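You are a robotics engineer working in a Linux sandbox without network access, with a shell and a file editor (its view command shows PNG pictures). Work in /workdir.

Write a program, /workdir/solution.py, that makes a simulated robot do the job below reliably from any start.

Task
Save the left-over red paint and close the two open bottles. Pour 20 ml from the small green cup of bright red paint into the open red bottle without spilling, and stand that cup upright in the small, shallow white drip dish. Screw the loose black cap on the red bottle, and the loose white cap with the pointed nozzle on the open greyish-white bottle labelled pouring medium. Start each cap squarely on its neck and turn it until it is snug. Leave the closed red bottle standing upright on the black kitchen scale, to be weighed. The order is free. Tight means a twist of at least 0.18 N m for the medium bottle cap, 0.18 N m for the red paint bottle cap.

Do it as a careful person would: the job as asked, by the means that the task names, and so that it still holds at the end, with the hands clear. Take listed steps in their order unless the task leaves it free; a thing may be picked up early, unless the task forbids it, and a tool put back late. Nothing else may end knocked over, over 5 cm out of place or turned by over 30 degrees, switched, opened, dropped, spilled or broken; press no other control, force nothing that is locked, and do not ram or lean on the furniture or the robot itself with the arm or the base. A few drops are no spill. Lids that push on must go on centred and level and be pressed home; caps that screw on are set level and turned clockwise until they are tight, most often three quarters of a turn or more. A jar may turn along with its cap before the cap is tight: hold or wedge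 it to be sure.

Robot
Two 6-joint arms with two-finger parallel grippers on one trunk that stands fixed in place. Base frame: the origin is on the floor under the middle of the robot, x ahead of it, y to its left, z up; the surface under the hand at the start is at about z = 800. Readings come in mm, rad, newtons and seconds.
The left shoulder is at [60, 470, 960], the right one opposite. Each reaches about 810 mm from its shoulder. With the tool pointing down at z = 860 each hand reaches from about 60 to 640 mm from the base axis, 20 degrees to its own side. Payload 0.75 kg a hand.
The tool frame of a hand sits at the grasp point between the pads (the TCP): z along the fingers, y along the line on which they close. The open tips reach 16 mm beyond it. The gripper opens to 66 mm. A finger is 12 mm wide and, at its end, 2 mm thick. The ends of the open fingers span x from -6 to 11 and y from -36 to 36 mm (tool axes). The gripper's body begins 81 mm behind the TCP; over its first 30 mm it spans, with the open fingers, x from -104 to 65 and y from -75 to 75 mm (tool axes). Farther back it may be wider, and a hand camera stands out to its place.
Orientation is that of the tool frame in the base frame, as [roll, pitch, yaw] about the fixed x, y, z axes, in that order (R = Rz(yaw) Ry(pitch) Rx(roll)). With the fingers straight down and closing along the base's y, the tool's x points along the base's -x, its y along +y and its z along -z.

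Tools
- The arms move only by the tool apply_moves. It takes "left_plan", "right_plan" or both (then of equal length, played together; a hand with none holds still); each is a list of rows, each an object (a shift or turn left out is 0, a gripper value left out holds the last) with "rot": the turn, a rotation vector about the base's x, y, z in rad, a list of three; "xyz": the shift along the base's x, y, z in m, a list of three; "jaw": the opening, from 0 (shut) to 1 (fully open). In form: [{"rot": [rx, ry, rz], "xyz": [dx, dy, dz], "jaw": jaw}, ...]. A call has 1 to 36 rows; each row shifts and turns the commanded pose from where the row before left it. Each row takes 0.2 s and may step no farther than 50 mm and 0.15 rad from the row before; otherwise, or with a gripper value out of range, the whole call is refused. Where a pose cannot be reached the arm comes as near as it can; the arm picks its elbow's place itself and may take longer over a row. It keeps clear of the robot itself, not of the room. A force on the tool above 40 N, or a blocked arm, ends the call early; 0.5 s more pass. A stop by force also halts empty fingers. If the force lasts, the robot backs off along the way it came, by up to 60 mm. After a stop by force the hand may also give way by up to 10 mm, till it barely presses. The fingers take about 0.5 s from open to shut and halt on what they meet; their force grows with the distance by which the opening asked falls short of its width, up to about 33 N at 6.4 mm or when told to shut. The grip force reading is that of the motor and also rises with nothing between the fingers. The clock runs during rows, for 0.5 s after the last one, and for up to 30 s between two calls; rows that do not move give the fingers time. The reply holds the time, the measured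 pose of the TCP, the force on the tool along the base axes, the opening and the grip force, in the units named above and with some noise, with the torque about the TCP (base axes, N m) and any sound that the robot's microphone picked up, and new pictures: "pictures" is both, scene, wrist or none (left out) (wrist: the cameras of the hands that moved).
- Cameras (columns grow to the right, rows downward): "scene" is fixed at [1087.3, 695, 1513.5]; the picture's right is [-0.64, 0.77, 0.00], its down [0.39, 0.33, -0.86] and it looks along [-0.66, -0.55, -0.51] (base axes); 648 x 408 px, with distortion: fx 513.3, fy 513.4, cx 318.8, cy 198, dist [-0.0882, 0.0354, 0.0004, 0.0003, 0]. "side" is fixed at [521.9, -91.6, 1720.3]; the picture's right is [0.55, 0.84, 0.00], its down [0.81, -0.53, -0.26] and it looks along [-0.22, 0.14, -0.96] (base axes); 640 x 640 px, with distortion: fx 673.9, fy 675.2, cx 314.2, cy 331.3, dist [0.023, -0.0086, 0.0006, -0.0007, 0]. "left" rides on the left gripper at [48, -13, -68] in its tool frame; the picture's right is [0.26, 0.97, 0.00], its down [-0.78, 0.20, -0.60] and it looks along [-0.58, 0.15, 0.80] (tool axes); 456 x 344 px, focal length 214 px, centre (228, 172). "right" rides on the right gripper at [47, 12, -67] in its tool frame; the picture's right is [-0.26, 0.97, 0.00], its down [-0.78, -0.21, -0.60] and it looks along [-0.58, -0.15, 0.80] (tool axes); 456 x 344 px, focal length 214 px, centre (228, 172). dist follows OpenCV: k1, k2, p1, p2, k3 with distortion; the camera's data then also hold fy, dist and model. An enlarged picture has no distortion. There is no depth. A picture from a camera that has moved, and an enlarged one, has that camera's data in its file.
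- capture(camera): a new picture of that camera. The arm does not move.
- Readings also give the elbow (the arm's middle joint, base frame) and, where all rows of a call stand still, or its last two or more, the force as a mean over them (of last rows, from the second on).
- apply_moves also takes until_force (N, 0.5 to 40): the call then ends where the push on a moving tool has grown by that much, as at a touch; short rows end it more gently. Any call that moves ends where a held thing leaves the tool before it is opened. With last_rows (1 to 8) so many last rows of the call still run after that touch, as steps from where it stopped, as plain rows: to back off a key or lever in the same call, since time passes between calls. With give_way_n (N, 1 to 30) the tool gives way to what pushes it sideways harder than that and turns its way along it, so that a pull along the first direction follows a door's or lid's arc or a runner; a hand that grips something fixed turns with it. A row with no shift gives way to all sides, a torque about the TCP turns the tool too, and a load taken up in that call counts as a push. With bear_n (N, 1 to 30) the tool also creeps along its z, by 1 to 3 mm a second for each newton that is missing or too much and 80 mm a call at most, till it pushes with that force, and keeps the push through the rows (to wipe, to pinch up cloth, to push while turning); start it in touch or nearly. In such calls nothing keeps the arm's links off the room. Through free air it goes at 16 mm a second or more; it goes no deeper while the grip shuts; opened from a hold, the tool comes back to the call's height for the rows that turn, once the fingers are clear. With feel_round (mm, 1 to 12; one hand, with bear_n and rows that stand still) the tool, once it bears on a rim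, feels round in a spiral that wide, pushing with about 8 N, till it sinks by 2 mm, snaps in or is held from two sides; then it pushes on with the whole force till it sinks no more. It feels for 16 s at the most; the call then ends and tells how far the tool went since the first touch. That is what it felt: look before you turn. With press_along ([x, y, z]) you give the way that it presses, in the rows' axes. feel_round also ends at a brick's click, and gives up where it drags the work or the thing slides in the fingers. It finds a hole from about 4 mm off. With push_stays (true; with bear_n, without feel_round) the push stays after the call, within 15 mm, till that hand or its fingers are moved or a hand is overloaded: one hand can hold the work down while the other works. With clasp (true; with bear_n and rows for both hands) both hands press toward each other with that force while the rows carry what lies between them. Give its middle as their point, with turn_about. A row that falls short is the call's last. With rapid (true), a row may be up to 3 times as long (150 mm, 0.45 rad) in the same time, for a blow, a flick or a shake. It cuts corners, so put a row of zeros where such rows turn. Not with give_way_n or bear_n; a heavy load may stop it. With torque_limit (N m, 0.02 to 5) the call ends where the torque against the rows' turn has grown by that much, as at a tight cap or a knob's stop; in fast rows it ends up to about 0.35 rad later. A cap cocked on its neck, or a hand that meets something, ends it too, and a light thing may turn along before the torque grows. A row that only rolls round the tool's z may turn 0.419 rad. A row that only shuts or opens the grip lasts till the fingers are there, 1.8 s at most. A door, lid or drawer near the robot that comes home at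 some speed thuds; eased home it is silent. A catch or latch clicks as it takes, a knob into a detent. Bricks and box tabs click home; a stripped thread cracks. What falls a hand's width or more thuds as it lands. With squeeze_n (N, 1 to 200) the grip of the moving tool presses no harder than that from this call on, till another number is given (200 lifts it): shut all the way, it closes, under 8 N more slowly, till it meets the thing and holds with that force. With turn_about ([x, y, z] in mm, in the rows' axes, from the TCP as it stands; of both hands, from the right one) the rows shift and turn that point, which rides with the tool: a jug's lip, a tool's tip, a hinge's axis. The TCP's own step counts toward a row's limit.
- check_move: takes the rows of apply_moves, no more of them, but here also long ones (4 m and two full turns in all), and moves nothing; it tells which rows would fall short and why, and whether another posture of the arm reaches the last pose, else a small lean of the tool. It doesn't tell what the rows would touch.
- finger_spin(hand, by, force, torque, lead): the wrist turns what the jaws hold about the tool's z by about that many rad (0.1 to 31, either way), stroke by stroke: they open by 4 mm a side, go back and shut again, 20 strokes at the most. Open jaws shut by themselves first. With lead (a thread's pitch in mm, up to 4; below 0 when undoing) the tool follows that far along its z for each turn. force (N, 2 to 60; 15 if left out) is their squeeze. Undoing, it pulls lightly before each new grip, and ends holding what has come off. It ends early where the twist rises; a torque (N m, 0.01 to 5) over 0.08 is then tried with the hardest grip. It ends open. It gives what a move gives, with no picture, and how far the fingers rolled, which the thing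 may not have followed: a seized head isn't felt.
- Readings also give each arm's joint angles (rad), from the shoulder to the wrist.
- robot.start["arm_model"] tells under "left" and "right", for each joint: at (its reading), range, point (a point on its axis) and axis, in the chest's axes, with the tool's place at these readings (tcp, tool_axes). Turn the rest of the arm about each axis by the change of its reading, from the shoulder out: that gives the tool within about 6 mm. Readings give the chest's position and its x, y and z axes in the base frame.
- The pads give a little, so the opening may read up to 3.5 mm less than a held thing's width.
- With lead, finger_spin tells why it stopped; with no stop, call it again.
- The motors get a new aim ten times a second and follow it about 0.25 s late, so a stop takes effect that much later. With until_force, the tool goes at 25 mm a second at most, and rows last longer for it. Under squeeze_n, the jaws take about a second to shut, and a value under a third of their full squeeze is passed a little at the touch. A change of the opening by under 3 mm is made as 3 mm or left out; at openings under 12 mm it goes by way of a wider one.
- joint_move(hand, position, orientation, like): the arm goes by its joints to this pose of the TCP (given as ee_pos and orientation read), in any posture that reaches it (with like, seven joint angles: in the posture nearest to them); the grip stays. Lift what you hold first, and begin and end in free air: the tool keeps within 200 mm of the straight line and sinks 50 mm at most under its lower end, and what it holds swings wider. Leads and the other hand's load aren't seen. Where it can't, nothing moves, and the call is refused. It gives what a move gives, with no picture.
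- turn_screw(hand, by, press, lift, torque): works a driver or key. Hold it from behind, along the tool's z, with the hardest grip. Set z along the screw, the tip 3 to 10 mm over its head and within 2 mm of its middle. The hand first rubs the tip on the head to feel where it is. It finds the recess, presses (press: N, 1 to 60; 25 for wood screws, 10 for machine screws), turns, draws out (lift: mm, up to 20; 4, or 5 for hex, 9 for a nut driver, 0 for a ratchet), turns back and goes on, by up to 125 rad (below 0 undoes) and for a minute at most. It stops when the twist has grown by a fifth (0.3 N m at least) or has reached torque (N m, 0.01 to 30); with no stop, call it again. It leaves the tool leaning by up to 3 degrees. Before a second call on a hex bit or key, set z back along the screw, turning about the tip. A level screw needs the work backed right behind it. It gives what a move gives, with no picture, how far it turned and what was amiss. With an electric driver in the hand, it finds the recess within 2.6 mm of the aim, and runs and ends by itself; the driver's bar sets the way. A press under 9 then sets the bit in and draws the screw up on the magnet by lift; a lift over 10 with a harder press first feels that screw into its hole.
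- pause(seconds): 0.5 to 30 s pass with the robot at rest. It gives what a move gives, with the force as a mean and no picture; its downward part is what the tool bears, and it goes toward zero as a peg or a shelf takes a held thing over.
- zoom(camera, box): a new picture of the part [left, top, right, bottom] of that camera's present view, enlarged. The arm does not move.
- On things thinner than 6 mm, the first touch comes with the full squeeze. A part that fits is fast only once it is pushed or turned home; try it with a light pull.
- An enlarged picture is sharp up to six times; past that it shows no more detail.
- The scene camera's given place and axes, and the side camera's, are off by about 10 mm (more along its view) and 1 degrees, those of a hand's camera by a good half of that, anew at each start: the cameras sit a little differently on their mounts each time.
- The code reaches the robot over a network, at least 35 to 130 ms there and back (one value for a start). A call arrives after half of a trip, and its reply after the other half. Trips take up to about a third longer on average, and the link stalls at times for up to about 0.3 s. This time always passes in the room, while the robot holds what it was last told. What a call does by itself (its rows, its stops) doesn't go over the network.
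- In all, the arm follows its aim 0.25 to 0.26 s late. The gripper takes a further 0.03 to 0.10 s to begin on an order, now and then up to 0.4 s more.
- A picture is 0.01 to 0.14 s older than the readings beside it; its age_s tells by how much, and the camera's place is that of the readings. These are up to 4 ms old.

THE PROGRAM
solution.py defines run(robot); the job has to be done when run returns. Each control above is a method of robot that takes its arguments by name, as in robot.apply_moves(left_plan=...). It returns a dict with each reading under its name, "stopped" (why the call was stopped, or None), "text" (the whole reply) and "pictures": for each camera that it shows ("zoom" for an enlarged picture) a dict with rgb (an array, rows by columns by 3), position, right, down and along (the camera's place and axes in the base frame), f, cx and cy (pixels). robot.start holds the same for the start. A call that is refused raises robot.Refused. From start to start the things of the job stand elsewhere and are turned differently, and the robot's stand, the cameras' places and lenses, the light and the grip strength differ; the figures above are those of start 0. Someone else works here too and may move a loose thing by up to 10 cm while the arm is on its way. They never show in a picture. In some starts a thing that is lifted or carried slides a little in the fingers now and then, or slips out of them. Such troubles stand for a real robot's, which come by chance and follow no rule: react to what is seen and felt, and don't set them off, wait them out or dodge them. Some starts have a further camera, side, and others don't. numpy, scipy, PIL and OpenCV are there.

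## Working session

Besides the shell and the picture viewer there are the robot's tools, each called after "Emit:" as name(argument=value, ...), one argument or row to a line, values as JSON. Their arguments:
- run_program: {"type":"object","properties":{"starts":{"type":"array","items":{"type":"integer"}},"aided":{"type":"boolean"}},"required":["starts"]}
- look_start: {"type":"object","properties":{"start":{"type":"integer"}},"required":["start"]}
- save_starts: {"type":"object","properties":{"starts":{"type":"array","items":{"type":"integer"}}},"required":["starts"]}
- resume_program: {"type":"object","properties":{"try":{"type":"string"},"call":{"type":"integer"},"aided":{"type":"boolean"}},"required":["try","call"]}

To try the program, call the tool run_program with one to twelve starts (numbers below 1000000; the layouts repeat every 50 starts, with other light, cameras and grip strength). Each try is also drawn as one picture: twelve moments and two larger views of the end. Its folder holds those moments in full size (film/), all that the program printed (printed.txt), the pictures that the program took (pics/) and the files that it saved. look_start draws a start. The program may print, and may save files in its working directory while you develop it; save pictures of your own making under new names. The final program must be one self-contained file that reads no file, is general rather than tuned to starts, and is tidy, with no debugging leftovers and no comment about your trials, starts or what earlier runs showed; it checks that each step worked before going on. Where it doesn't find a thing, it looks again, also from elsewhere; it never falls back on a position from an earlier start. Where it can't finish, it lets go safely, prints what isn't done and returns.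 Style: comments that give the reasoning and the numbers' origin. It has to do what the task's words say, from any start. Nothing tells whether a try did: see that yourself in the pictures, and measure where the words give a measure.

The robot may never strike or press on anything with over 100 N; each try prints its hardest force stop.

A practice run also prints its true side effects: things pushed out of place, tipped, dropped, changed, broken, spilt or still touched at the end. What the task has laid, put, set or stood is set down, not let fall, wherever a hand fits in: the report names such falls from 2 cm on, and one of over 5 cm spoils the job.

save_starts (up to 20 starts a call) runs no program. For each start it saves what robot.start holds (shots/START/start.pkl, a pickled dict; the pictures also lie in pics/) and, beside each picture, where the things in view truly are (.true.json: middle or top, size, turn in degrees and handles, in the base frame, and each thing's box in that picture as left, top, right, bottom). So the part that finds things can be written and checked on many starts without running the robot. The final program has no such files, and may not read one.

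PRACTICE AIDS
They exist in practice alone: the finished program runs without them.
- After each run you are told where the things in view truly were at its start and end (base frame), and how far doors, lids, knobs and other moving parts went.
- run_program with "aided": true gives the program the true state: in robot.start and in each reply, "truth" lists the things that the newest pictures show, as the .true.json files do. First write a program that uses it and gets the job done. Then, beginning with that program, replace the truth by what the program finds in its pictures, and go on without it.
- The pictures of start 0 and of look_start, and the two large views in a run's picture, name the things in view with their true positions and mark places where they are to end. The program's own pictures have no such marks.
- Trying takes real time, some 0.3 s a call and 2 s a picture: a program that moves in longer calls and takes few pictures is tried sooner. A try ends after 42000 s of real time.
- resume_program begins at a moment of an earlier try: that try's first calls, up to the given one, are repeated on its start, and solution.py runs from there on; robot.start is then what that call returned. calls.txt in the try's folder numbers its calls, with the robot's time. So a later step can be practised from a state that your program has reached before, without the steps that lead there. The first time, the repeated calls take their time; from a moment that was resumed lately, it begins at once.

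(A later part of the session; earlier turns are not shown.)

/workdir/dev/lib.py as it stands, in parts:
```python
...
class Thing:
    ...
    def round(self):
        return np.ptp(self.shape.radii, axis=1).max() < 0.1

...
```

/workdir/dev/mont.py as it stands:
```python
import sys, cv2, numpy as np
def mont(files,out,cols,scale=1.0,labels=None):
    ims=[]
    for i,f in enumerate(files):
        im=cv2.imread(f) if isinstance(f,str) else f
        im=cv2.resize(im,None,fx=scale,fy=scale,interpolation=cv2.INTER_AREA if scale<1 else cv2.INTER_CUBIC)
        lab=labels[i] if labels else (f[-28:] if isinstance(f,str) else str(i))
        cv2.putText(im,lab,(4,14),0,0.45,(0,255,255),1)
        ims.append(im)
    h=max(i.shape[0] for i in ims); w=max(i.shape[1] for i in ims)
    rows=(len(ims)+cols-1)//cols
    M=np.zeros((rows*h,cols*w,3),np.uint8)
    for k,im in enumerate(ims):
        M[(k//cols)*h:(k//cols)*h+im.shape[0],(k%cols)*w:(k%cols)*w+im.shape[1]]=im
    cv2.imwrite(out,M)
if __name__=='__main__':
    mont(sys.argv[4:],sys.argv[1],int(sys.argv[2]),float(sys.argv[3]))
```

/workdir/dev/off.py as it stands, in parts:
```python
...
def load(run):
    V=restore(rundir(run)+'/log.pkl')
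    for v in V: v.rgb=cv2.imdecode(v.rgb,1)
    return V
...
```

```bash
cd /workdir; cat dev/dbg.py dev/noside.py dev/nt.sh dev/build.sh; cat dev/src/40_link.py; for r in 78 86 87; do echo == $r; cat runs/044_start$r/printed.txt | cut -c1-220 | head -30; done
```

```text
# ---- development helpers
import pickle, time, io, traceback, os
np.set_printoptions(suppress=True,precision=2,linewidth=170)
LOG=[]; TAG=['']; CALLS=[0]; MOVES=[]; NOTES=[]; JOB=[None]; TRUTH={}
TRUE={'scale':'kitchen scale','cup':'red paint cup','dish':'shallow drip dish','red bottle':'red paint bottle','medium bottle':'pouring medium bottle','black cap':'red paint bottle cap','white cap':'medium bottle cap'}
class _Pickler(pickle.Pickler):
    def persistent_id(self,o):
        if o is ROBOT[0] and o is not None: return 'robot'
        if isinstance(o,type) and globals().get(o.__name__) is o and o.__name__ not in ('Rotation','product'): return 'class '+o.__name__
class _Unpickler(pickle.Unpickler):
    def persistent_load(self,k): return ROBOT[0] if k=='robot' else globals()[k[6:]]
ROBOT=[None]
def save(path,o):
    with open(path,'wb') as f: _Pickler(f).dump(o)
def restore(path): return _Unpickler(open(path,'rb')).load()
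def now(): return JOB[0].link.readings.get('time_s',0) if JOB[0] else 0
def note(*a):
    NOTES.append('%6.1f #%d '%(now(),CALLS[0])+' '.join(str(x) for x in a))
    with open('notes.txt','a') as f: f.write(NOTES[-1]+'\n')
_take=Eyes.take
def _logged(self,name,box=None):
    v=_take(self,name,box); v.time=self.link.readings.get('time_s'); v.tag=TAG[0]; v.box=box; v.call=CALLS[0]; v.fits=[]
    LOG.append(v)
    if len(LOG)>45: LOG[-46]=light(LOG[-46])
    return v
Eyes.take=_logged
_call=Link.call
def _counted(self,control,**a):
    CALLS[0]+=1
    r=_call(self,control,**a)
    for t in r.get('truth') or []: TRUTH[t['name']]=dict(t,call=CALLS[0])
    if 'sound' in r.get('text','').lower() or 'hear' in r.get('text','').lower(): note('SOUND',[l for l in r['text'].split('\n') if 'sound' in l.lower() or 'hear' in l.lower()])
    return r
Link.call=_counted
_send=Arm.send
def _tracked(self,rows,**o):
    q0=self.read_joints(); s=None
    try: _send(self,rows,**o)
    except Trouble as e: s=str(e); note('STOPPED',s,self.pose.p); raise
    finally: MOVES.append(dict(arm=self.name,n=len(rows),q0=q0,q=self.read_joints(),cmd=self.command,lags=self.lags.copy(),pose=self.pose,gap=self.gap,o=o,stopped=s,F=self.reading('wrist_force'),T=self.reading('wrist_torque'),tag=TAG[0],t=now(),call=CALLS[0]))
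Arm.send=_tracked
def vs_truth(thing):
    t=TRUTH.get(TRUE[thing.name])
    if not t or CALLS[0]-t['call']>5 or 'centre' not in t: return ''
    return 'true-mine %s tilt %s'%((np.array(t['centre'])-thing.pose.at(UP*thing.shape.height/2)).round(1),t.get('tilt'))
def _traced(cls,name,after=None):
    f=getattr(cls,name)
    def g(self,*a,**k):
        old=TAG[0]; TAG[0]=name+':'+','.join(getattr(x,'name','') for x in a if hasattr(x,'name')); n=len(LOG); t0=time.process_time()
        before=a[0].pose if a and isinstance(a[0],Thing) else None
        try:
            r=f(self,*a,**k)
            note(TAG[0],after(self,a,r,before) if after else '','cpu %.0f'%(time.process_time()-t0) if time.process_time()-t0>4 else '')
            return r
        except Trouble as e:
            note(TAG[0],'TROUBLE',e); raise
        finally:
            if cls is World:
                for v in LOG[n:]: v.fits=[(t.shape,t.pose) for t in ([a[0]] if before else self.others())]
            TAG[0]=old
    setattr(cls,name,g)
def _m(self,a,r,before):
    d=a[0].pose.minus(before)
    return 'at %s moved %s %s deg tilt %.1f like %.2f %s'%(a[0].pose.p.round(1),d[:3].round(1),np.degrees(d[3:]).round(1),np.degrees(np.arccos(min(1,a[0].pose.axis[2]))),LIKE[0],vs_truth(a[0]))
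LIKE=[0]
_like=World.likeness
def _l(self,*a):
    r=_like(self,*a); LIKE[0]=r[0]; return r
World.likeness=_l
_traced(World,'measure',_m); _traced(World,'measure_held',_m)
_traced(World,'refresh',lambda s,a,r,b:r)
_traced(World,'search',lambda s,a,r,b:'%s %s %s'%(r,a[0].pose and a[0].pose.p.round(),vs_truth(a[0]) if r else ''))
_traced(Arm,'jaws',lambda s,a,r,b:'%s %s -> %.1f F %s'%(s.name,a,s.gap,s.reading('finger_force')))
for _n in ('carry','put','release','take','check_standing'): _traced(Hands,_n)
_traced(Job,'weigh',lambda s,a,r,b:'%s %s'%(r,a[0][0]))
_traced(Job,'tip',lambda s,a,r,b:'%.1f -> %.1f'%(a[2],a[3]))
_bear=Arm.bear
def _b(self,*a,**k):
    p0=self.pose.p; r0=self.rolled; r=_bear(self,*a,**k)
    note('  bear',self.name,np.round(a,2),k,'moved',(self.pose.p-p0).round(1),'z %.1f rolled %.2f'%(self.pose.p[2],self.rolled-r0),'T',self.reading('wrist_torque'),r and r[24:70]); return r
Arm.bear=_b
_settle=Arm.settle
def _s(self,goal,*a,**k):
    n=CALLS[0]; off=Pose(k.get('point',a[1] if len(a)>1 else (0,0,0))); m0=(goal*off).minus(self.pose*off); _settle(self,goal,*a,**k); m=(goal*off).minus(self.pose*off)
    note('  settle',self.name,(goal*off).p.round(),m0[:3].round(1),'->',m[:3].round(1),'%.1fdeg'%np.degrees(norm(m[3:])),'n',CALLS[0]-n,'F',np.round(self.reading('wrist_force')))
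Arm.settle=_s
def light(v):
    if v.rgb.ndim<3: return v
    w=View.__new__(View); w.__dict__.update({k:x for k,x in v.__dict__.items() if k!='edges'})
    w.rgb=cv2.imencode('.jpg',v.rgb,[cv2.IMWRITE_JPEG_QUALITY,96,cv2.IMWRITE_JPEG_SAMPLING_FACTOR,cv2.IMWRITE_JPEG_SAMPLING_FACTOR_444])[1]; return w
def dump():
    save('log.pkl',[light(v) for v in LOG]); save('moves.pkl',MOVES)
RESUME=None; STOP=None
_steps=Job.steps
def _steps_(self):
    JOB[0]=self; steps=_steps(self); first=0
    def wrapped(k,n,f):
        def g():
            if k==STOP: raise KeyboardInterrupt
            note('=====',k,n)
            if k: save('state_%d.pkl'%k,(self,k,CALLS[0]))
            try: return f()
            except Trouble: raise
            except Exception: note(traceback.format_exc()[-900:]); print('BUG',traceback.format_exc()[-400:]); raise
        return g
    return [(n,wrapped(k,n,f)) for k,(n,f) in enumerate(steps)][getattr(self,'first',0):]
Job.steps=_steps_
_run=run; _Job=Job
def run(robot):
    ROBOT[0]=robot
    if RESUME:
        job,k,CALLS[0]=restore(RESUME); job.first=k; job.link.readings.update(robot.start)
        Job.__init__=lambda self,robot:None
        Job.__new__=lambda cls,*a:job if a else object.__new__(cls)
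    try: _run(robot)
    except KeyboardInterrupt: pass
    except Exception: print(traceback.format_exc()[-900:])
    finally: dump(); print('time',now(),'calls',CALLS[0],'pics',len(LOG),'cpu',round(time.process_time()))

_run2=run
def run(robot):
    robot.start['pictures'].pop('side',None)
    print(list(robot.start['pictures']))
    _run2(robot)
#!/bin/bash
# nt.sh RUN from to : notes, weighings folded
sed -n "/===== $2/,/===== $3/p" /workdir/runs/$1/notes.txt | awk '{if ($3=="weigh:") printf "%s%s ",$4,($5=="right"||$5=="left")?"":substr($5,1,2); else print}' | cut -c1-${4:-190}
#!/bin/bash
# build.sh [extra files]: library (+ extras) -> solution.py
cd /workdir; cat dev/src/*.py > dev/lib.py; cat dev/lib.py "$@" > solution.py; python3 -m py_compile solution.py
# ---------------------------------------------------------------- the robot and its cameras

def survey_joints(arm):
    """Postures high above everything, looking at the table from different sides so that each joint's
    offset shows. They are given for the left hand (place, tilt, roll) and mirrored for the right."""
    for (x, y, z), tilt, roll in [((330, 250, 1070), -0.35, 0.0), ((360, 90, 1070), 0.0, 1.3),
                                  ((540, 130, 1080), 0.6, -2.5), ((400, 30, 1100), 0.9, -2.7)]:
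        place = np.array([x, y * arm.kin.side, z])
        yield arm.kin.inverse(Pose(place, tool_axes(bearing(place - arm.kin.shoulder), tilt, roll * arm.kin.side)))


class Link:
    """The robot's controls, with the newest readings kept."""

    def __init__(self, robot):
        self.robot, self.readings = robot, dict(robot.start)

    def call(self, control, **arguments):
        reply = getattr(self.robot, control)(**arguments)
        self.readings.update(reply)
        return reply


class Eyes:
    """Pictures with true camera poses, all in one frame that agrees with the arms."""

    def __init__(self, link, arms):
        self.link, self.arms = link, arms
        pictures = link.robot.start["pictures"]
        self.lens = {name: View(picture) for name, picture in pictures.items()}
        self.fixed = {name: self.lens[name].pose for name in ("side", "scene") if name in pictures}
        # The brightest large areas in each camera's picture are the table's pale cloth and paper.
        self.white = {name: np.percentile(view.rgb.mean(2), 85) for name, view in self.lens.items()}
        self.table, self.ready = None, False

    def camera_pose(self, name):
        return self.fixed[name] if name in self.fixed else self.arms[name].cal.camera(self.arms[name].read_joints())

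    def take(self, name, box=None):
        if box is None:
            view = View(self.link.call("capture", camera=name)["pictures"][name])
        else:
            view = View(self.link.call("zoom", camera=name, box=[int(round(b)) for b in box])["pictures"]["zoom"])
        view.name, view.postures = name, [arm.posture for arm in self.arms.values()]
        view.white = self.white[name]
        if name in self.fixed:
            view.pose = self.fixed[name]
        else:
            arm = self.arms[name]
            view.joints = arm.read_joints(view.pose * arm.cal.mount.inverse())
            view.pose = arm.cal.camera(view.joints)
        return view

    def close_up(self, name, point, radius):
        """An enlarged picture of the ball of that radius about a point, or None if out of view."""
        lens = self.lens[name]
        lens.pose = self.camera_pose(name)
        depth = (point - lens.pose.p) @ lens.pose.axis
        middle = lens.pixels(point)
        if depth < 20 or not lens.inside(middle):
            return None
        # Past six times an enlargement shows nothing more.
        half = np.clip(lens.f * radius / depth / lens.size.min(), 1 / 12, 0.5) * lens.size
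        middle = np.clip(middle, half, lens.size - half)
        return self.take(name, np.r_[middle - half, middle + half])

    def quarters(self, name):
        w, h = self.lens[name].size / 2
        return [self.take(name, (x, y, x + w, y + h)) for x in (0, w) for y in (0, h)]

    def look(self, arm):
        """A hand's picture; where it shows enough of the table, it also improves the calibration."""
        arm.cal.local = np.zeros(6)
        view = self.take(arm.name)
        fit = self.table.locate(view, NARROW) or self.table.locate(view, WIDE)
        if fit:
            arm.cal.anchor(view, fit.normal)
            view.pose = arm.cal.camera(view.joints)
        return view

    def overview(self):
        return [view for name in self.fixed for view in self.quarters(name)]

    def survey(self):
        """Maps the table from a fixed camera, then finds that camera's true pose and both arms'
        errors together, from hand pictures in different postures."""
        source, views = next(iter(self.fixed)), []
        for arm in self.arms.values():
            arm.reset(arm.parking)
        tiles = self.quarters(source)
        for name, arm in self.arms.items():
            for q in survey_joints(arm):
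                arm.swing(q)
                views.append(self.take(name))
            arm.swing(arm.parking)
        self.table = TableMap(tiles)
        for search in (ROUGH, WIDE):
            self.fixed[source] = self.adjust(views, search, self.lens[source].pose)
            for tile in tiles:
                tile.pose = self.fixed[source]
            self.table = TableMap(tiles)
        for view in views:
            view.pose = self.arms[view.name].cal.camera(view.joints)
            if self.table.locate(view, NARROW):
                self.table.add(view)
        for name in list(self.fixed)[1:]:
            view = self.take(name)
            if self.table.locate(view, WIDE):
                self.fixed[name] = view.pose
                tiles += self.quarters(name)
            else:
                del self.fixed[name]
        self.ready = True
        return tiles + views

    def adjust(self, views, search, given):
        """Calibrates both arms from their pictures, and returns the pose of the map's camera that
        fits these and its given pose best."""
        sightings = {name: [] for name in self.arms}
        for view in views:
            view.pose = self.arms[view.name].cal.camera(view.joints)
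            fit = self.table.locate(view, search)
            if fit:
                sightings[view.name].append((view, fit))
        if min(map(len, sightings.values())) < 2:
            raise Trouble("a hand's camera doesn't recognise the table")
        left, right = self.arms["left"].cal, self.arms["right"].cal
        off, spread = self.table.source.minus(given), np.repeat([12, 0.017], 3)  # as stated for the fixed cameras

        def misfit(x):
            return np.r_[left.misfit(x[:16], sightings["left"], x[32:]),
                         right.misfit(x[16:32], sightings["right"], x[32:]), (off + x[32:]) / spread]
        x = least_squares(misfit, np.r_[left.x, right.x, np.zeros(6)],
                          x_scale=np.r_[left.SPREAD, right.SPREAD, spread], max_nfev=20).x
        left.x, right.x = x[:16], x[16:32]
        return self.table.source.plus(x[32:])


== 78
['scene', 'right', 'left']
Trying to pour 20 ml into the red bottle: the red bottle has slipped out of the fingers
21.1 ml poured
Trying to close the red bottle: no hand can get at the black cap as it stands
Trying to close the red bottle: no hand can get at the black cap as it stands
Trying to close the red bottle: no hand can get at the black cap as it stands
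Trying to close the red bottle: no hand can get at the black cap as it stands
Trying to close the red bottle: no hand can get at the black cap as it stands
Not done: close the red bottle; stand the red bottle on the scale; close the medium bottle; put the medium bottle back; see that all is still in place
time 628.8 calls 313 pics 136 cpu 159
== 86
['scene', 'right', 'left']
19.5 ml poured
Trying to stand the cup in the dish: the left arm was stopped in row 4 (left hand): the force on the tool passed its limit at 40 N (the readings are from after the stop); the commanded pose is now the measured one
Trying to stand the cup in the dish: the left arm was stopped in row 3 (left hand): the force on the tool passed its limit at 40 N (the readings are from after the stop); the commanded pose is now the measured one
Trying to stand the cup in the dish: the left arm was stopped in row 3 (left hand): the force on the tool passed its limit at 40 N (the readings are from after the stop); the commanded pose is now the measured one
Trying to stand the cup in the dish: the cup can't be set down there as it is held
Trying to stand the cup in the dish: the left arm was stopped in row 3 (left hand): the force on the tool passed its limit at 40 N (the readings are from after the stop); the commanded pose is now the measured one
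Keeping hold rather than dropping anything: the left arm was stopped in row 3 (left hand): the force on the tool passed its limit at 40 N (the readings are from after the stop); the commanded pose is now the measured one
Not done: stand the cup in the dish; close the red bottle; stand the red bottle on the scale; close the medium bottle; put the medium bottle back; see that all is still in place
time 399.6 calls 284 pics 110 cpu 93
== 87
['scene', 'right', 'left']
Trying to pour 20 ml into the red bottle: no camera can read the scale
Trying to pour 20 ml into the red bottle: no camera can read the scale
Trying to pour 20 ml into the red bottle: no camera can read the scale
Trying to pour 20 ml into the red bottle: no camera can read the scale
Trying to pour 20 ml into the red bottle: no camera can read the scale
Not done: pour 20 ml into the red bottle; stand the cup in the dish; close the red bottle; stand the red bottle on the scale; close the medium bottle; put the medium bottle back; see that all is still in place
time 1004.4 calls 468 pics 221 cpu 307
```

```bash
cd /workdir; dev/nt.sh 044_start86 2 3 170 | cut -c1-200 | head -90
```

```text
 241.2 #159 ===== 2 stand the cup in the dish
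 245.2 #160   settle left [488. 168. 987.] [ 3.3 -1.5  1.1] -> [ 3.3 -1.5  1.1] 0.8deg n 0 F [-14.  12.  -6.]
 249.6 #162   settle left [640. 152. 987.] [0.7 0.3 4.7] -> [ 0.6 -0.   2.5] 0.6deg n 1 F [-28.  12.  -9.]
 256.1 #166   settle left [675. 133. 861.] [-3.6 -0.8 -5.1] -> [-1.4 -1.  -2.2] 0.2deg n 3 F [-32.  17.  -0.]
 256.1 #166 carry:left  
 256.1 #168 refresh:left False 
 256.1 #170 measure_held:cup,left at [680.9 133.3 828.1] moved [ 0.1 -0.6  0.3] [-0.1 -0.3 -0.4] deg tilt 0.8 like 0.56 true-mine [-3.6 -0.4  1.1] tilt 1 
 256.1 #172 measure:dish,left at [677.9 132.4 800. ] moved [-0.1  0.4  0. ] [0. 0. 0.] deg tilt 0.0 like 0.44 true-mine [-2.9 -0.4  0.5] tilt 0 
 267.1 #179   settle left [678. 132. 817.] [1.2 1.9 1.9] -> [0.3 0.6 0.1] 0.6deg n 6 F [-25.  14.  -2.]
 268.4 #180 STOPPED the left arm was stopped in row 4 (left hand): the force on the tool passed its limit at 40 N (the readings are from after the stop); the commanded po
 268.4 #180 put:left,dish TROUBLE the left arm was stopped in row 4 (left hand): the force on the tool passed its limit at 40 N (the readings are from after the stop); th
 270.9 #182 STOPPED the left arm was stopped in row 3 (left hand): the force on the tool passed its limit at 40 N (the readings are from after the stop); the commanded po
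 270.9 #182 carry:left TROUBLE the left arm was stopped in row 3 (left hand): the force on the tool passed its limit at 40 N (the readings are from after the stop); the c
 270.9 #182 put:left TROUBLE the left arm was stopped in row 3 (left hand): the force on the tool passed its limit at 40 N (the readings are from after the stop); the com
 272.4 #183 STOPPED the left arm was stopped in row 3 (left hand): the force on the tool passed its limit at 40 N (the readings are from after the stop); the commanded po
 272.4 #183 carry:left TROUBLE the left arm was stopped in row 3 (left hand): the force on the tool passed its limit at 40 N (the readings are from after the stop); the c
 272.4 #183 put:left TROUBLE the left arm was stopped in row 3 (left hand): the force on the tool passed its limit at 40 N (the readings are from after the stop); the com
 277.0 #185   settle left [526. 104. 900.] [-10.3  -1.4 -11.1] -> [-1.  -0.4 -2.6] 0.3deg n 1 F [ 18. -11.  -4.]
 281.3 #188   settle left [526. 104. 857.] [ 3.   1.4 -6.6] -> [ 0.3 -1.1  2.5] 0.3deg n 2 F [-16.  10.   0.]
 281.3 #188 carry:left  
 281.3 #190 refresh:left False 
 281.3 #192 measure_held:cup,left at [528.1 102.5 818. ] moved [-1.4  1.1  0.6] [ 0.8  0.6 -1.3] deg tilt 0.9 like 0.51 true-mine [-3.3 -0.2  0.2] tilt 0 
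 290.8 #198   settle left [529. 101. 813.] [ 3.7 -0.3  0.5] -> [ 0.1 -0.9  0.7] 0.4deg n 5 F [-4.  2.  4.]
 292.7 #199   settle left [529. 101. 805.] [-1.  -0.7 -0.9] -> [-1.  -0.7 -0.9] 0.4deg n 0 F [-9.  6.  5.]
 294.7 #202 measure_held:cup,left at [530.9 100.3 800. ] moved [ 0.6  0.3 -0.8] [-0.6 -1.4 -0.6] deg tilt 2.1 like 0.56 true-mine [-4.  -0.6  1.2] tilt 1 
 297.4 #203 jaws: left (66.0,) -> 66.0 F 0.0 
 307.0 #207 release:left  
 307.0 #207 put:left  
 307.0 #211 search:black cap True [806. 397. 800.]  
 307.0 #211 ===== 2 stand the cup in the dish
 309.6 #212 jaws: left (66.0,) -> 66.0 F 0.1 
 319.5 #217   settle left [496. 125. 892.] [  4.  -10.2  11.3] -> [1.  0.6 1.9] 0.6deg n 3 F [ 3. -2.  5.]
 319.5 #219 refresh:left False 
 319.5 #221 measure:cup,left at [531.  100.1 800. ] moved [ 0.1 -0.2  0. ] [ 0.   0.  -0.7] deg tilt 0.0 like 0.60 true-mine [-4.  -0.1  0.2] tilt 0 
 324.8 #224   settle left [503. 120. 879.] [ 0.8 -0.5  3.4] -> [ 0.2 -0.6 -1.1] 0.1deg n 2 F [-6.  4.  3.]
 328.6 #226   settle left [528. 103. 835.] [1.1 0.9 1.7] -> [-0.   0.1  0.5] 0.5deg n 1 F [-11.   7.   2.]
 331.1 #227 jaws: left (0, 8) -> 47.8 F 7.4 
 333.2 #228   settle left [529. 103. 855.] [-0.  -1.6  1. ] -> [-0.  -1.6  1. ] 0.4deg n 0 F [-1. -1. -9.]
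 333.2 #228 take:cup  
 333.2 #228 put:left,dish TROUBLE the cup can't be set down there as it is held
 334.3 #229   settle left [529. 104. 855.] [-0.2 -0.2  0.5] -> [-0.2 -0.2  0.5] 0.0deg n 0 F [-1. -0. -9.]
 335.3 #230   settle left [526. 103. 855.] [2.3 0.4 0.2] -> [2.3 0.4 0.2] 0.6deg n 0 F [ 18. -14.  -4.]
 335.3 #230 carry:left  
 335.3 #232 refresh:left False 
 335.3 #234 measure_held:cup,left at [527.5 102.1 820.1] moved [0.5 0.8 0.1] [-0.1 -0.4  2.1] deg tilt 0.5 like 0.56 true-mine [-4.3 -0.   0.1] tilt 0 
 342.3 #238   settle left [529. 101. 813.] [ 0.  -1.1  2.4] -> [-0.6  0.4  0.5] 0.4deg n 3 F [-7.  5.  2.]
 345.4 #240   settle left [529. 101. 805.] [-2.2  1.8 -2.9] -> [-1.3 -0.5 -0.3] 0.2deg n 1 F [ 4. -4.  5.]
 347.4 #243 measure_held:cup,left at [530.3 101.5 800.2] moved [ 0.2 -0.3  0.1] [-0.2 -0.2 -0.4] deg tilt 0.4 like 0.54 true-mine [-4.1 -0.6 -0. ] tilt 0 
 350.4 #244 jaws: left (66.0,) -> 65.8 F 0.1 
 360.1 #248 release:left  
 360.1 #248 put:left  
 360.1 #252 ===== 2 stand the cup in the dish
 362.0 #253 jaws: left (66.0,) -> 65.8 F 0.2 
 370.7 #257   settle left [495. 126. 892.] [ 3.3 -1.6  1.9] -> [1.5 0.2 2.2] 0.7deg n 2 F [-13.  10.   1.]
 370.7 #259 refresh:left False 
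 370.7 #261 measure:cup,left at [530.4 101.7 800. ] moved [0.1 0.2 0. ] [ 0.   0.  -1.7] deg tilt 0.0 like 0.60 true-mine [-4.4 -0.7  0.2] tilt 0 
 378.3 #266   settle left [503. 122. 879.] [-1.3  1.9 -1.1] -> [0.  0.  1.1] 0.5deg n 4 F [-12.   9.   0.]
 383.2 #269   settle left [527. 104. 835.] [ 0.8 -0.5 -1. ] -> [-0.3 -0.6 -0.3] 0.3deg n 2 F [-15.  13.   2.]
 385.8 #270 jaws: left (0, 8) -> 48.1 F 7.4 
 387.8 #271   settle left [528. 103. 856.] [-1.9  0.6 -1.1] -> [-1.9  0.6 -1.1] 0.7deg n 0 F [ -2.   2. -10.]
 387.8 #271 take:cup  
 388.8 #272   settle left [530. 103. 860.] [ 0.3 -0.1  0.2] -> [ 0.3 -0.1  0.2] 0.1deg n 0 F [ -3.   1. -11.]
 393.2 #274   settle left [676. 134. 860.] [ 1.1 -0.2  4.6] -> [-1.2 -0.3  0.5] 0.2deg n 1 F [-22.  10.  -0.]
 393.2 #274 carry:left  
 393.2 #276 refresh:left False 
 393.2 #278 measure_held:cup,left at [679.4 133.  822.4] moved [ 1.4  2.1 -0.1] [-0.9 -0.1 -0.8] deg tilt 0.9 like 0.56 true-mine [-3.4 -0.5  1.8] tilt 0 
 393.2 #280 measure:dish,left at [675.4 133.8 800. ] moved [-2.5  1.3  0. ] [0. 0. 0.] deg tilt 0.0 like 0.41 true-mine [-2.4 -0.8  0.5] tilt 0 
 396.2 #281 STOPPED the left arm was stopped in row 3 (left hand): the force on the tool passed its limit at 40 N (the readings are from after the stop); the commanded po
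 396.2 #281 put:left,dish TROUBLE the left arm was stopped in row 3 (left hand): the force on the tool passed its limit at 40 N (the readings are from after the stop); th
 398.6 #283   settle left [674. 134. 856.] [-2.1  1.4 -8.1] -> [-0.5  0.6 -3.9] 0.1deg n 1 F [3. 0. 1.]
 399.6 #284 STOPPED the left arm was stopped in row 3 (left hand): the force on the tool passed its limit at 40 N (the readings are from after the stop); the commanded po
 399.6 #284 carry:left TROUBLE the left arm was stopped in row 3 (left hand): the force on the tool passed its limit at 40 N (the readings are from after the stop); the c
 399.6 #284 put:left TROUBLE the left arm was stopped in row 3 (left hand): the force on the tool passed its limit at 40 N (the readings are from after the stop); the com
```

```bash
cd /workdir; cat > dev/t33.py <<'EOF'
import sys; sys.path.insert(0,'/workdir/dev')
from off import *
EOF
sed -n 1,60p dev/off.py; cat dev/t32.py
```

```text
import sys,pickle,glob,json,time; sys.path.insert(0,'/workdir/dev')
from lib import *
import lib
from mont import mont
np.set_printoptions(suppress=True,precision=2,linewidth=170)
class _U(pickle.Unpickler):
    def persistent_load(self,k): return None if k=='robot' else getattr(lib,k[6:])
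def restore(p): return _U(open(p,'rb')).load()
def rundir(r): return r if '/' in r else sorted(glob.glob('/workdir/runs/'+r+'*'))[0]
def load(run):
    V=restore(rundir(run)+'/log.pkl')
    for v in V: v.rgb=cv2.imdecode(v.rgb,1)
    return V
def bgr(v): return v.rgb[...,::-1].copy()
def draw(v,shape,pose,scale=2,col=(0,255,0),im=None,gain=1.4):
    if im is None: im=cv2.resize(np.clip(bgr(v)*gain,0,255).astype(np.uint8),None,fx=scale,fy=scale,interpolation=cv2.INTER_CUBIC)
    P,_=shape.outline(pose.inverse().at(v.pose.p))
    for u in (v.pixels(pose.at(P))+.5)*scale-.5:
        if abs(u).max()<1e4: cv2.circle(im,(int(u[0]*16),int(u[1]*16)),14,col,-1,cv2.LINE_AA,4)
    return im
def crop(im,v,c,rad,scale,size=400):
    u=(v.pixels(c)+.5)*scale; r=v.f*rad/norm(c-v.pose.p)*scale
    M=np.array([[size/2/r,0,size/2-u[0]*size/2/r],[0,size/2/r,size/2-u[1]*size/2/r]])
    return cv2.warpAffine(im,M,(size,size),flags=cv2.INTER_LINEAR)
from off import *
import os
rows=[]
for r in sorted(glob.glob('/workdir/runs/0[234]*')):
    if not (os.path.exists(r+'/moves.pkl') and os.path.exists(r+'/state_1.pkl')): continue
    try: job,k,c=restore(r+'/state_1.pkl'); M=restore(r+'/moves.pkl')
    except Exception as e: continue
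    for m in M:
        kin=job.arms[m['arm']].kin; q=m['q']; e,w,t=kin.links(q)
        J=kin.jacobian(q); J[:3]/=1000
        tau=J.T@np.r_[m['F'],m['T']]
        rows.append((os.path.basename(r),m['arm'],m['call'],kin.upper+kin.fore-norm(w-kin.shoulder),norm(np.array(m['F'])),q,tau,m.get('cmd',q)-q,m['stopped'],J,kin.upper,kin.fore))
pickle.dump(rows,open('/tmp/F.pkl','wb'))
print(rows[0][-2:])
S=np.array([r[3] for r in rows]); F=np.array([r[4] for r in rows])
for a,b in zip([0,10,15,20,25,30,40,50,60,80,100,150],[10,15,20,25,30,40,50,60,80,100,150,500]):
    k=(S>=a)&(S<b)
    if k.any(): print(a,b,k.sum(),np.percentile(F[k],[50,90,99,100]).round(0))
for r in rows:
    if r[4]>32 or r[8] and '40 N' in r[8]: print(r[0],r[1],r[2],'slack %.0f F %.0f'%(r[3],r[4]),'tau',r[6].round(2),'lag',(r[7]*1000).round(),'STOP' if r[8] else '')
import collections
D=collections.defaultdict(list)
for r in rows: D[r[0],r[1]].append(r[6])
for k,v in D.items():
    v=np.array(v); print(k,np.percentile(v,2,0).round(1)[:5],np.percentile(v,98,0).round(1)[:5])
```

```bash
cd /workdir/dev; ls -la /tmp/F.pkl; cat > t33.py <<'EOF'
from off import *
rows=pickle.load(open('/tmp/F.pkl','rb'))
print(len(rows),rows[0][-2:])
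import collections
D=collections.defaultdict(list)
for r in rows: D[r[0],r[1]].append(r[6])
A=[]
for k,v in D.items():
    v=np.array(v)
    if len(v)>60: A.append(np.r_[np.percentile(v,3,0),np.percentile(v,97,0)])
A=np.array(A); print(len(A))
for p in (0,10,50,90,100): print(p,np.percentile(A,p,0))
for r in rows:
    if r[8] and '40 N' in r[8]: print(r[0],r[1],r[2],'slack %.0f F %.0f'%(r[3],r[4]),'tau',r[6].round(2),'q',r[5].round(2))
print()
for r in rows:
    if r[0]=='044_start86' and 161<=r[2]<=186: print(r[2],'slack %.0f F %.0f'%(r[3],r[4]),'tau',r[6].round(2),'lag',(r[7]*1000).round(),'q',r[5].round(2))
EOF
python3 t33.py
```

```text
-rw-r--r-- 1 agent agent 6649025 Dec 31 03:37 /tmp/F.pkl
10443 (np.float64(305.8896859980736), np.float64(299.9402940586675))
70
0 [ -2.68 -15.97 -13.2   -1.11  -6.54  -0.87   0.52   3.58   5.44   0.23   3.45   0.06]
10 [-1.31 -6.64 -7.49 -0.57 -5.57 -0.1   0.6   3.84  5.78  0.26  4.11  0.06]
50 [-0.88 -3.74 -6.03 -0.34 -4.46 -0.08  0.83  4.93  6.68  0.39  4.85  0.07]
90 [-0.66 -3.17 -5.05 -0.24 -3.48 -0.07  1.52  5.54  7.48  0.56  5.57  0.1 ]
100 [-0.54 -1.74 -4.31 -0.2  -2.9  -0.06  2.19  6.01  7.87  0.91  6.07  0.15]
024_start0 left 542 slack 56 F 18 tau [-0.94 -3.24 -5.3   0.19 -2.81 -0.07] q [ 0.3   0.85  1.06  0.37  0.69 -0.71]
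036_start70 left 220 slack 85 F 5 tau [ 0.56 -0.17  0.87  0.12  0.61 -0.03] q [ 1.15  0.5   1.27 -0.08  1.35  0.06]
037_start77 right 773 slack 13 F 36 tau [0.17 4.34 7.63 0.29 6.48 0.04] q [ 0.98  0.75  0.61 -0.06  1.74 -2.68]
037_start77 right 774 slack 14 F 27 tau [-0.58  4.09  6.2   0.04  4.8   0.01] q [ 0.97  0.73  0.63 -0.06  1.74 -2.56]
044_start86 left 180 slack 15 F 19 tau [-0.44 -3.22 -4.32 -0.01 -2.95  0.02] q [0.48 1.05 0.64 0.04 0.87 0.03]
044_start86 left 182 slack 12 F 9 tau [ 0.42  1.55  2.15  0.08  1.61 -0.03] q [0.48 1.04 0.6  0.03 0.89 0.04]
044_start86 left 183 slack 17 F 37 tau [-0.07  4.07  7.59 -0.03  5.9  -0.  ] q [0.49 0.97 0.67 0.04 0.85 0.01]
044_start86 left 281 slack 15 F 20 tau [-0.55 -3.96 -4.91 -0.02 -3.23 -0.05] q [ 0.46  1.05  0.64  0.14  0.88 -0.15]
044_start86 left 284 slack 19 F 36 tau [ 0.65  4.12  7.71 -0.21  5.89 -0.03] q [ 0.46  1.    0.7   0.14  0.86 -0.14]

161 slack 28 F 33 tau [1.03 3.61 7.76 0.08 5.86 0.01] lag [ -4.  -4. -27.   4.   6.  -3.] q [0.48 0.74 0.81 0.05 1.01 0.02]
162 slack 27 F 31 tau [ 1.3   4.44  7.81  0.14  5.59 -0.02] lag [ -4.  -5. -31.   3.   5.  -4.] q [0.48 0.74 0.79 0.05 1.02 0.02]
163 slack 15 F 30 tau [0.15 3.1  6.09 0.07 5.07 0.09] lag [ -2.  -5. -17.  -4.  -8.  -2.] q [0.48 1.03 0.64 0.04 0.86 0.03]
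164 slack 17 F 20 tau [-0.06  0.72  3.12 -0.13  2.76 -0.04] lag [  2.  -4. -15.   4.   2.  -2.] q [0.49 1.03 0.67 0.04 0.86 0.02]
165 slack 17 F 9 tau [ 0.27  0.61  1.89 -0.07  1.86 -0.07] lag [ -0.  -5. -28.  -2.   0.   5.] q [0.48 1.03 0.67 0.05 0.85 0.01]
166 slack 15 F 36 tau [-0.36  3.07  6.75 -0.06  5.55  0.07] lag [  5.  -6. -22.  -8.  -1.   7.] q [0.48 1.03 0.65 0.05 0.86 0.02]
173 slack 16 F 21 tau [-0.69  0.75  3.5  -0.08  3.39  0.06] lag [ -1.  -8. -14.   5.   0.  -4.] q [0.49 1.05 0.66 0.03 0.86 0.04]
174 slack 14 F 20 tau [0.51 1.87 3.85 0.06 3.23 0.  ] lag [ -3. -16.  -4.   0.  -7.  -4.] q [0.49 1.05 0.63 0.04 0.87 0.04]
175 slack 14 F 4 tau [ 0.73 -2.11 -1.9   0.1  -1.21 -0.05] lag [ -2. -17.  -5.   2.   1.  -3.] q [0.48 1.05 0.63 0.04 0.87 0.03]
176 slack 16 F 20 tau [-0.18 -3.32 -4.53 -0.04 -3.07 -0.04] lag [ -1. -16. -23.   4.  12.  -1.] q [0.48 1.05 0.65 0.04 0.86 0.03]
177 slack 15 F 30 tau [0.2  4.03 6.45 0.07 4.84 0.08] lag [ -0. -17. -19.  -3.   3.  -2.] q [0.48 1.06 0.65 0.05 0.89 0.03]
178 slack 15 F 13 tau [ 0.05  1.93  3.12 -0.02  2.56  0.02] lag [  1. -17. -25.  -2.   2.   1.] q [0.48 1.06 0.64 0.05 0.88 0.03]
179 slack 14 F 29 tau [-0.11  4.25  6.33 -0.08  4.68  0.02] lag [  1. -17. -24.  -6.   1.   1.] q [0.48 1.06 0.63 0.05 0.88 0.03]
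180 slack 15 F 19 tau [-0.44 -3.22 -4.32 -0.01 -2.95  0.02] lag [0. 0. 0. 0. 0. 0.] q [0.48 1.05 0.64 0.04 0.87 0.03]
181 slack 12 F 11 tau [0.1  6.68 4.55 0.   1.63 0.02] lag [  0. -52.  25.   2. -20.  -2.] q [0.48 1.04 0.59 0.04 0.89 0.03]
182 slack 12 F 9 tau [ 0.42  1.55  2.15  0.08  1.61 -0.03] lag [0. 0. 0. 0. 0. 0.] q [0.48 1.04 0.6  0.03 0.89 0.04]
183 slack 17 F 37 tau [-0.07  4.07  7.59 -0.03  5.9  -0.  ] lag [0. 0. 0. 0. 0. 0.] q [0.49 0.97 0.67 0.04 0.85 0.01]
184 slack 108 F 25 tau [-1.11  0.53 -5.59  0.06 -3.48 -0.05] lag [ 12. -43.  20.  -6. -10.   1.] q [ 0.59  0.54  1.41  0.27  0.61 -0.35]
185 slack 113 F 21 tau [-1.13  0.56 -4.88 -0.02 -3.51 -0.07] lag [ 14. -40.  23.  -6. -13.   6.] q [ 0.6   0.54  1.44  0.27  0.6  -0.35]
186 slack 123 F 8 tau [-0.54 -3.49 -3.54  0.12 -1.15 -0.03] lag [  9.   9.  13.  -9. -15.  10.] q [ 0.61  0.59  1.49  0.32  0.49 -0.4 ]
```

```bash
cd /workdir/dev; cat > t33.py <<'EOF'
from off import *
rows=pickle.load(open('/tmp/F.pkl','rb'))
import collections
D=collections.defaultdict(list)
for r in rows:
    if r[3]<90 and not r[8]: D[r[0],r[1]].append((r[3],r[4],r[4]*np.sqrt(303*r[3])/1000))
for k,v in D.items():
    v=np.array(v)
    if len(v)>25: print(k,len(v),'min slack %.0f'%v[:,0].min(),'M',np.percentile(v[:,2],[50,90,97,100]).round(1),'Fmax %.0f at slack %.0f'%(v[:,1].max(),v[v[:,1].argmax(),0]))
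EOF
python3 t33.py
```

```text
('024_start0', 'left') 67 min slack 19 M [2.4 3.4 4.6 5.1] Fmax 38 at slack 58
('024_start0', 'right') 80 min slack 8 M [2.  2.9 3.2 3.3] Fmax 32 at slack 24
('026_start0', 'left') 70 min slack 10 M [1.6 3.3 3.6 3.8] Fmax 33 at slack 31
('026_start0', 'right') 136 min slack 16 M [1.6 2.9 3.2 3.4] Fmax 37 at slack 23
('028_start0', 'left') 51 min slack 21 M [1.9 3.1 3.2 3.4] Fmax 33 at slack 31
('028_start0', 'right') 32 min slack 16 M [2.3 3.  3.1 3.3] Fmax 35 at slack 26
('028_start7', 'left') 104 min slack 8 M [1.4 3.  3.4 3.6] Fmax 33 at slack 14
('028_start7', 'right') 33 min slack 20 M [2.  3.6 3.8 3.9] Fmax 33 at slack 35
('029_start60', 'left') 52 min slack 12 M [1.6 3.1 3.4 3.6] Fmax 32 at slack 12
('029_start60', 'right') 26 min slack 19 M [2.2 2.9 3.2 3.3] Fmax 34 at slack 24
('029_start61', 'left') 69 min slack 12 M [1.5 2.9 3.3 3.8] Fmax 38 at slack 16
('029_start61', 'right') 85 min slack 17 M [2.  3.2 3.4 3.8] Fmax 36 at slack 23
('029_start63', 'left') 51 min slack 20 M [1.8 3.1 3.3 3.5] Fmax 32 at slack 34
('029_start64', 'left') 50 min slack 29 M [1.5 2.9 3.1 3.2] Fmax 26 at slack 50
('029_start64', 'right') 49 min slack 11 M [2.3 3.4 3.6 3.7] Fmax 38 at slack 19
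('029_start65', 'left') 45 min slack 19 M [1.3 2.9 3.1 3.7] Fmax 30 at slack 23
('029_start65', 'right') 43 min slack 22 M [2.2 3.  3.2 3.2] Fmax 32 at slack 27
('033_start66', 'left') 75 min slack 30 M [1.8 3.6 3.8 4.2] Fmax 35 at slack 40
('033_start66', 'right') 45 min slack 13 M [2.3 2.8 2.9 3. ] Fmax 31 at slack 13
('033_start67', 'left') 46 min slack 23 M [1.8 3.6 3.7 3.8] Fmax 32 at slack 23
('033_start67', 'right') 59 min slack 20 M [2.1 3.  3.3 3.4] Fmax 33 at slack 23
('033_start68', 'left') 44 min slack 21 M [2.  3.5 3.8 3.8] Fmax 31 at slack 21
('033_start68', 'right') 52 min slack 31 M [2.  3.2 3.3 3.5] Fmax 26 at slack 52
('033_start69', 'left') 54 min slack 15 M [1.8 3.2 3.4 3.4] Fmax 31 at slack 15
('033_start69', 'right') 70 min slack 14 M [2.3 3.3 3.5 3.6] Fmax 34 at slack 26
('033_start70', 'left') 71 min slack 31 M [1.6 3.7 3.9 4.2] Fmax 33 at slack 31
('033_start71', 'left') 34 min slack 12 M [1.9 3.5 3.5 3.7] Fmax 35 at slack 12
('033_start71', 'right') 42 min slack 12 M [2.3 3.8 4.1 4.3] Fmax 38 at slack 22
('033_start72', 'left') 65 min slack 17 M [1.4 3.2 3.6 3.6] Fmax 31 at slack 17
('033_start72', 'right') 53 min slack 22 M [2.3 2.9 3.3 3.5] Fmax 33 at slack 25
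('033_start73', 'left') 81 min slack 11 M [1.5 3.  3.3 3.8] Fmax 34 at slack 27
('033_start73', 'right') 67 min slack 31 M [2.2 3.1 3.3 3.5] Fmax 27 at slack 47
('036_start66', 'left') 89 min slack 31 M [1.6 3.5 3.9 4.3] Fmax 29 at slack 34
('036_start66', 'right') 60 min slack 9 M [2.1 3.1 3.5 3.6] Fmax 32 at slack 9
('036_start70', 'left') 82 min slack 27 M [3.1 4.6 4.9 5.4] Fmax 33 at slack 86
('036_start72', 'left') 64 min slack 15 M [1.6 3.2 3.5 3.5] Fmax 35 at slack 23
('036_start72', 'right') 37 min slack 21 M [2.3 3.2 3.6 4. ] Fmax 30 at slack 21
('036_start74', 'left') 47 min slack 18 M [2.5 3.5 3.5 3.7] Fmax 33 at slack 42
('036_start74', 'right') 38 min slack 12 M [2.3 3.1 3.1 3.3] Fmax 33 at slack 33
('036_start75', 'left') 77 min slack 17 M [1.7 3.1 3.4 3.8] Fmax 32 at slack 26
('036_start75', 'right') 65 min slack 12 M [1.5 3.1 3.3 3.8] Fmax 33 at slack 19
('036_start76', 'left') 60 min slack 18 M [1.4 3.1 3.4 3.6] Fmax 32 at slack 25
('036_start76', 'right') 35 min slack 12 M [2.1 3.1 3.3 3.4] Fmax 33 at slack 28
('037_start77', 'left') 54 min slack 14 M [1.8 3.  3.2 3.2] Fmax 30 at slack 14
('037_start77', 'right') 97 min slack 10 M [2.7 3.6 3.9 4.2] Fmax 38 at slack 22
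('037_start78', 'left') 42 min slack 26 M [2.5 3.8 3.8 3.9] Fmax 34 at slack 27
('037_start78', 'right') 34 min slack 9 M [1.8 3.3 3.8 3.8] Fmax 35 at slack 19
('037_start79', 'left') 94 min slack 15 M [2.  3.5 3.6 3.8] Fmax 36 at slack 22
('037_start79', 'right') 76 min slack 16 M [2.1 3.4 3.8 4. ] Fmax 35 at slack 24
('037_start80', 'left') 55 min slack 9 M [1.9 3.3 3.7 3.8] Fmax 34 at slack 9
('037_start80', 'right') 87 min slack 17 M [2.3 3.1 3.4 3.9] Fmax 30 at slack 35
('038_start70', 'left') 63 min slack 31 M [1.8 3.4 4.  4.2] Fmax 29 at slack 57
('038_start70', 'right') 101 min slack 16 M [2.1 3.  3.3 3.9] Fmax 33 at slack 24
('038_start81', 'left') 55 min slack 10 M [1.9 3.2 3.6 3.8] Fmax 35 at slack 10
('038_start81', 'right') 61 min slack 28 M [2.2 3.5 3.8 4.2] Fmax 36 at slack 31
('038_start82', 'left') 54 min slack 8 M [1.3 3.2 3.5 3.8] Fmax 34 at slack 31
('038_start82', 'right') 74 min slack 12 M [2.2 3.4 3.7 3.9] Fmax 36 at slack 21
('038_start83', 'left') 82 min slack 14 M [2.1 3.3 3.5 3.7] Fmax 36 at slack 23
('038_start83', 'right') 62 min slack 30 M [2.3 3.1 3.4 3.7] Fmax 30 at slack 31
('038_start84', 'left') 58 min slack 16 M [1.7 3.4 3.8 3.8] Fmax 34 at slack 17
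('038_start84', 'right') 47 min slack 28 M [2.  3.1 3.4 3.5] Fmax 27 at slack 29
('038_start85', 'left') 60 min slack 11 M [2.4 3.5 3.7 3.7] Fmax 36 at slack 11
('038_start85', 'right') 37 min slack 30 M [1.6 3.5 3.9 4.2] Fmax 31 at slack 51
('044_start77', 'left') 54 min slack 12 M [1.6 3.  3.2 3.3] Fmax 33 at slack 29
('044_start77', 'right') 55 min slack 31 M [1.7 3.8 4.1 4.3] Fmax 31 at slack 31
('044_start78', 'left') 50 min slack 24 M [2.4 3.7 3.9 4.3] Fmax 33 at slack 26
('044_start86', 'left') 31 min slack 12 M [1.7 3.4 3.6 3.7] Fmax 37 at slack 15
('044_start87', 'left') 30 min slack 29 M [2.6 3.5 3.6 3.6] Fmax 29 at slack 51
```

```bash
cd /workdir; grep -n "search\|=====\|TROUBLE" runs/044_start78/notes.txt | cut -c1-170 | head -40; echo; grep -n "search\|=====\|TROUBLE\|weigh" runs/044_start87/notes.txt | cut -c1-170 | head -50
```

```text
1:   0.0 #0 ===== 0 find the things
2:  49.0 #24 search:scale True [385. 296. 800.] true-mine [-5.   3.8  0. ] tilt 0 
3:  49.0 #24 search:red bottle True [419.  -4. 800.] true-mine [-4.1  4.5 -0.7] tilt 0 
4:  49.0 #24 search:cup True [392.  91. 800.] true-mine [-5.7  3.2  0.2] tilt 0 cpu 22
5:  49.0 #24 search:black cap True [363. -94. 800.] true-mine [-3.4  4.4  0. ] tilt 0 
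6:  49.0 #24 search:medium bottle True [ 455. -188.  800.] true-mine [-3.4  5.4  0. ] tilt 0 
7:  49.0 #24 search:white cap True [ 373. -205.  800.] true-mine [-3.   4.8 -0.8] tilt 0 
8:  49.0 #24 search:dish True [573. 164. 800.] true-mine [-3.8  4.   0.5] tilt 0 
9:  49.0 #24 ===== 1 pour 20 ml into the red bottle
18: 109.4 #45 take:red bottle TROUBLE the red bottle has slipped out of the fingers
21: 119.6 #53 search:black cap True [725. 213. 800.]  
22: 119.6 #53 search:medium bottle False [ 455. -188.  800.]  
23: 175.3 #73 ===== 1 pour 20 ml into the red bottle
49: 240.2 #110 search:black cap False [725. 213. 800.]  
50: 240.2 #110 search:medium bottle False [ 455. -188.  800.]  
109: 346.1 #195 ===== 2 stand the cup in the dish
124: 378.3 #217 ===== 3 close the red bottle
125: 378.3 #221 search:medium bottle False [ 455. -188.  800.]  
126: 442.6 #241 ===== 3 close the red bottle
127: 442.6 #245 search:medium bottle False [ 455. -188.  800.]  
128: 505.6 #265 ===== 3 close the red bottle
129: 505.6 #269 search:medium bottle False [ 455. -188.  800.]  
130: 567.5 #289 ===== 3 close the red bottle
131: 567.5 #293 search:medium bottle False [ 455. -188.  800.]  
132: 628.8 #313 ===== 3 close the red bottle

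1:   0.0 #0 ===== 0 find the things
2:  48.9 #24 search:scale True [382. 298. 800.] true-mine [-1.5  1.5  0. ] tilt 0 
3:  48.9 #24 search:red bottle True [445. -62. 800.] true-mine [-2.2 -1.9 -0.7] tilt 0 
4:  48.9 #24 search:cup True [308. 143. 800.] true-mine [-3.   1.1  0.2] tilt 0 cpu 23
5:  48.9 #24 search:black cap True [363. -88. 800.] true-mine [-3.3 -1.7  0. ] tilt 0 
6:  48.9 #24 search:medium bottle True [ 487. -215.  800.] true-mine [-3.3 -3.3  0. ] tilt 0 
7:  48.9 #24 search:white cap True [ 374. -198.  800.] true-mine [-3.8 -2.5 -0.8] tilt 0 
8:  48.9 #24 search:dish True [442. 142. 800.] true-mine [-1.7 -0.6  0.5] tilt 0 
9:  48.9 #24 ===== 1 pour 20 ml into the red bottle
22: 108.2 #43 search:scale True [389. 299. 800.] true-mine [-9.3  0.8  0. ] tilt 0 
48: 184.1 #77 weigh: None right 
49: 186.8 #80 weigh: None right 
50: 190.3 #83 weigh: None right 
51: 194.1 #86 weigh: None right 
52: 197.6 #89 weigh: None right 
53: 202.2 #92 weigh: None right 
54: 202.2 #94 weigh: None right 
55: 202.2 #96 weigh: None right 
56: 202.2 #98 weigh: None right 
69: 242.2 #120 search:scale False [389. 299. 800.]  cpu 8
70: 303.8 #140 ===== 1 pour 20 ml into the red bottle
86: 375.3 #168 weigh: None right 
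87: 378.1 #171 weigh: None right 
88: 381.4 #174 weigh: None right 
89: 385.2 #177 weigh: None right 
90: 388.6 #180 weigh: None right 
91: 393.2 #183 weigh: None right 
92: 393.2 #185 weigh: None right 
93: 393.2 #187 weigh: None right 
94: 393.2 #189 weigh: None right 
107: 435.4 #212 search:scale False [389. 299. 800.]  cpu 9
108: 498.6 #232 ===== 1 pour 20 ml into the red bottle
124: 566.9 #256 weigh: None right 
125: 569.7 #259 weigh: None right 
126: 573.1 #262 weigh: None right 
127: 577.0 #265 weigh: None right 
128: 580.4 #268 weigh: None right 
129: 585.1 #271 weigh: None right 
130: 585.1 #273 weigh: None right 
131: 585.1 #275 weigh: None right 
132: 585.1 #277 weigh: None right 
145: 628.2 #300 search:scale False [389. 299. 800.]  cpu 10
146: 692.4 #320 ===== 1 pour 20 ml into the red bottle
162: 755.7 #341 weigh: None right 
163: 758.5 #344 weigh: None right 
164: 762.0 #347 weigh: None right 
165: 765.8 #350 weigh: None right 
166: 769.2 #353 weigh: None right 
167: 773.8 #356 weigh: None right 
168: 773.8 #358 weigh: None right 
```

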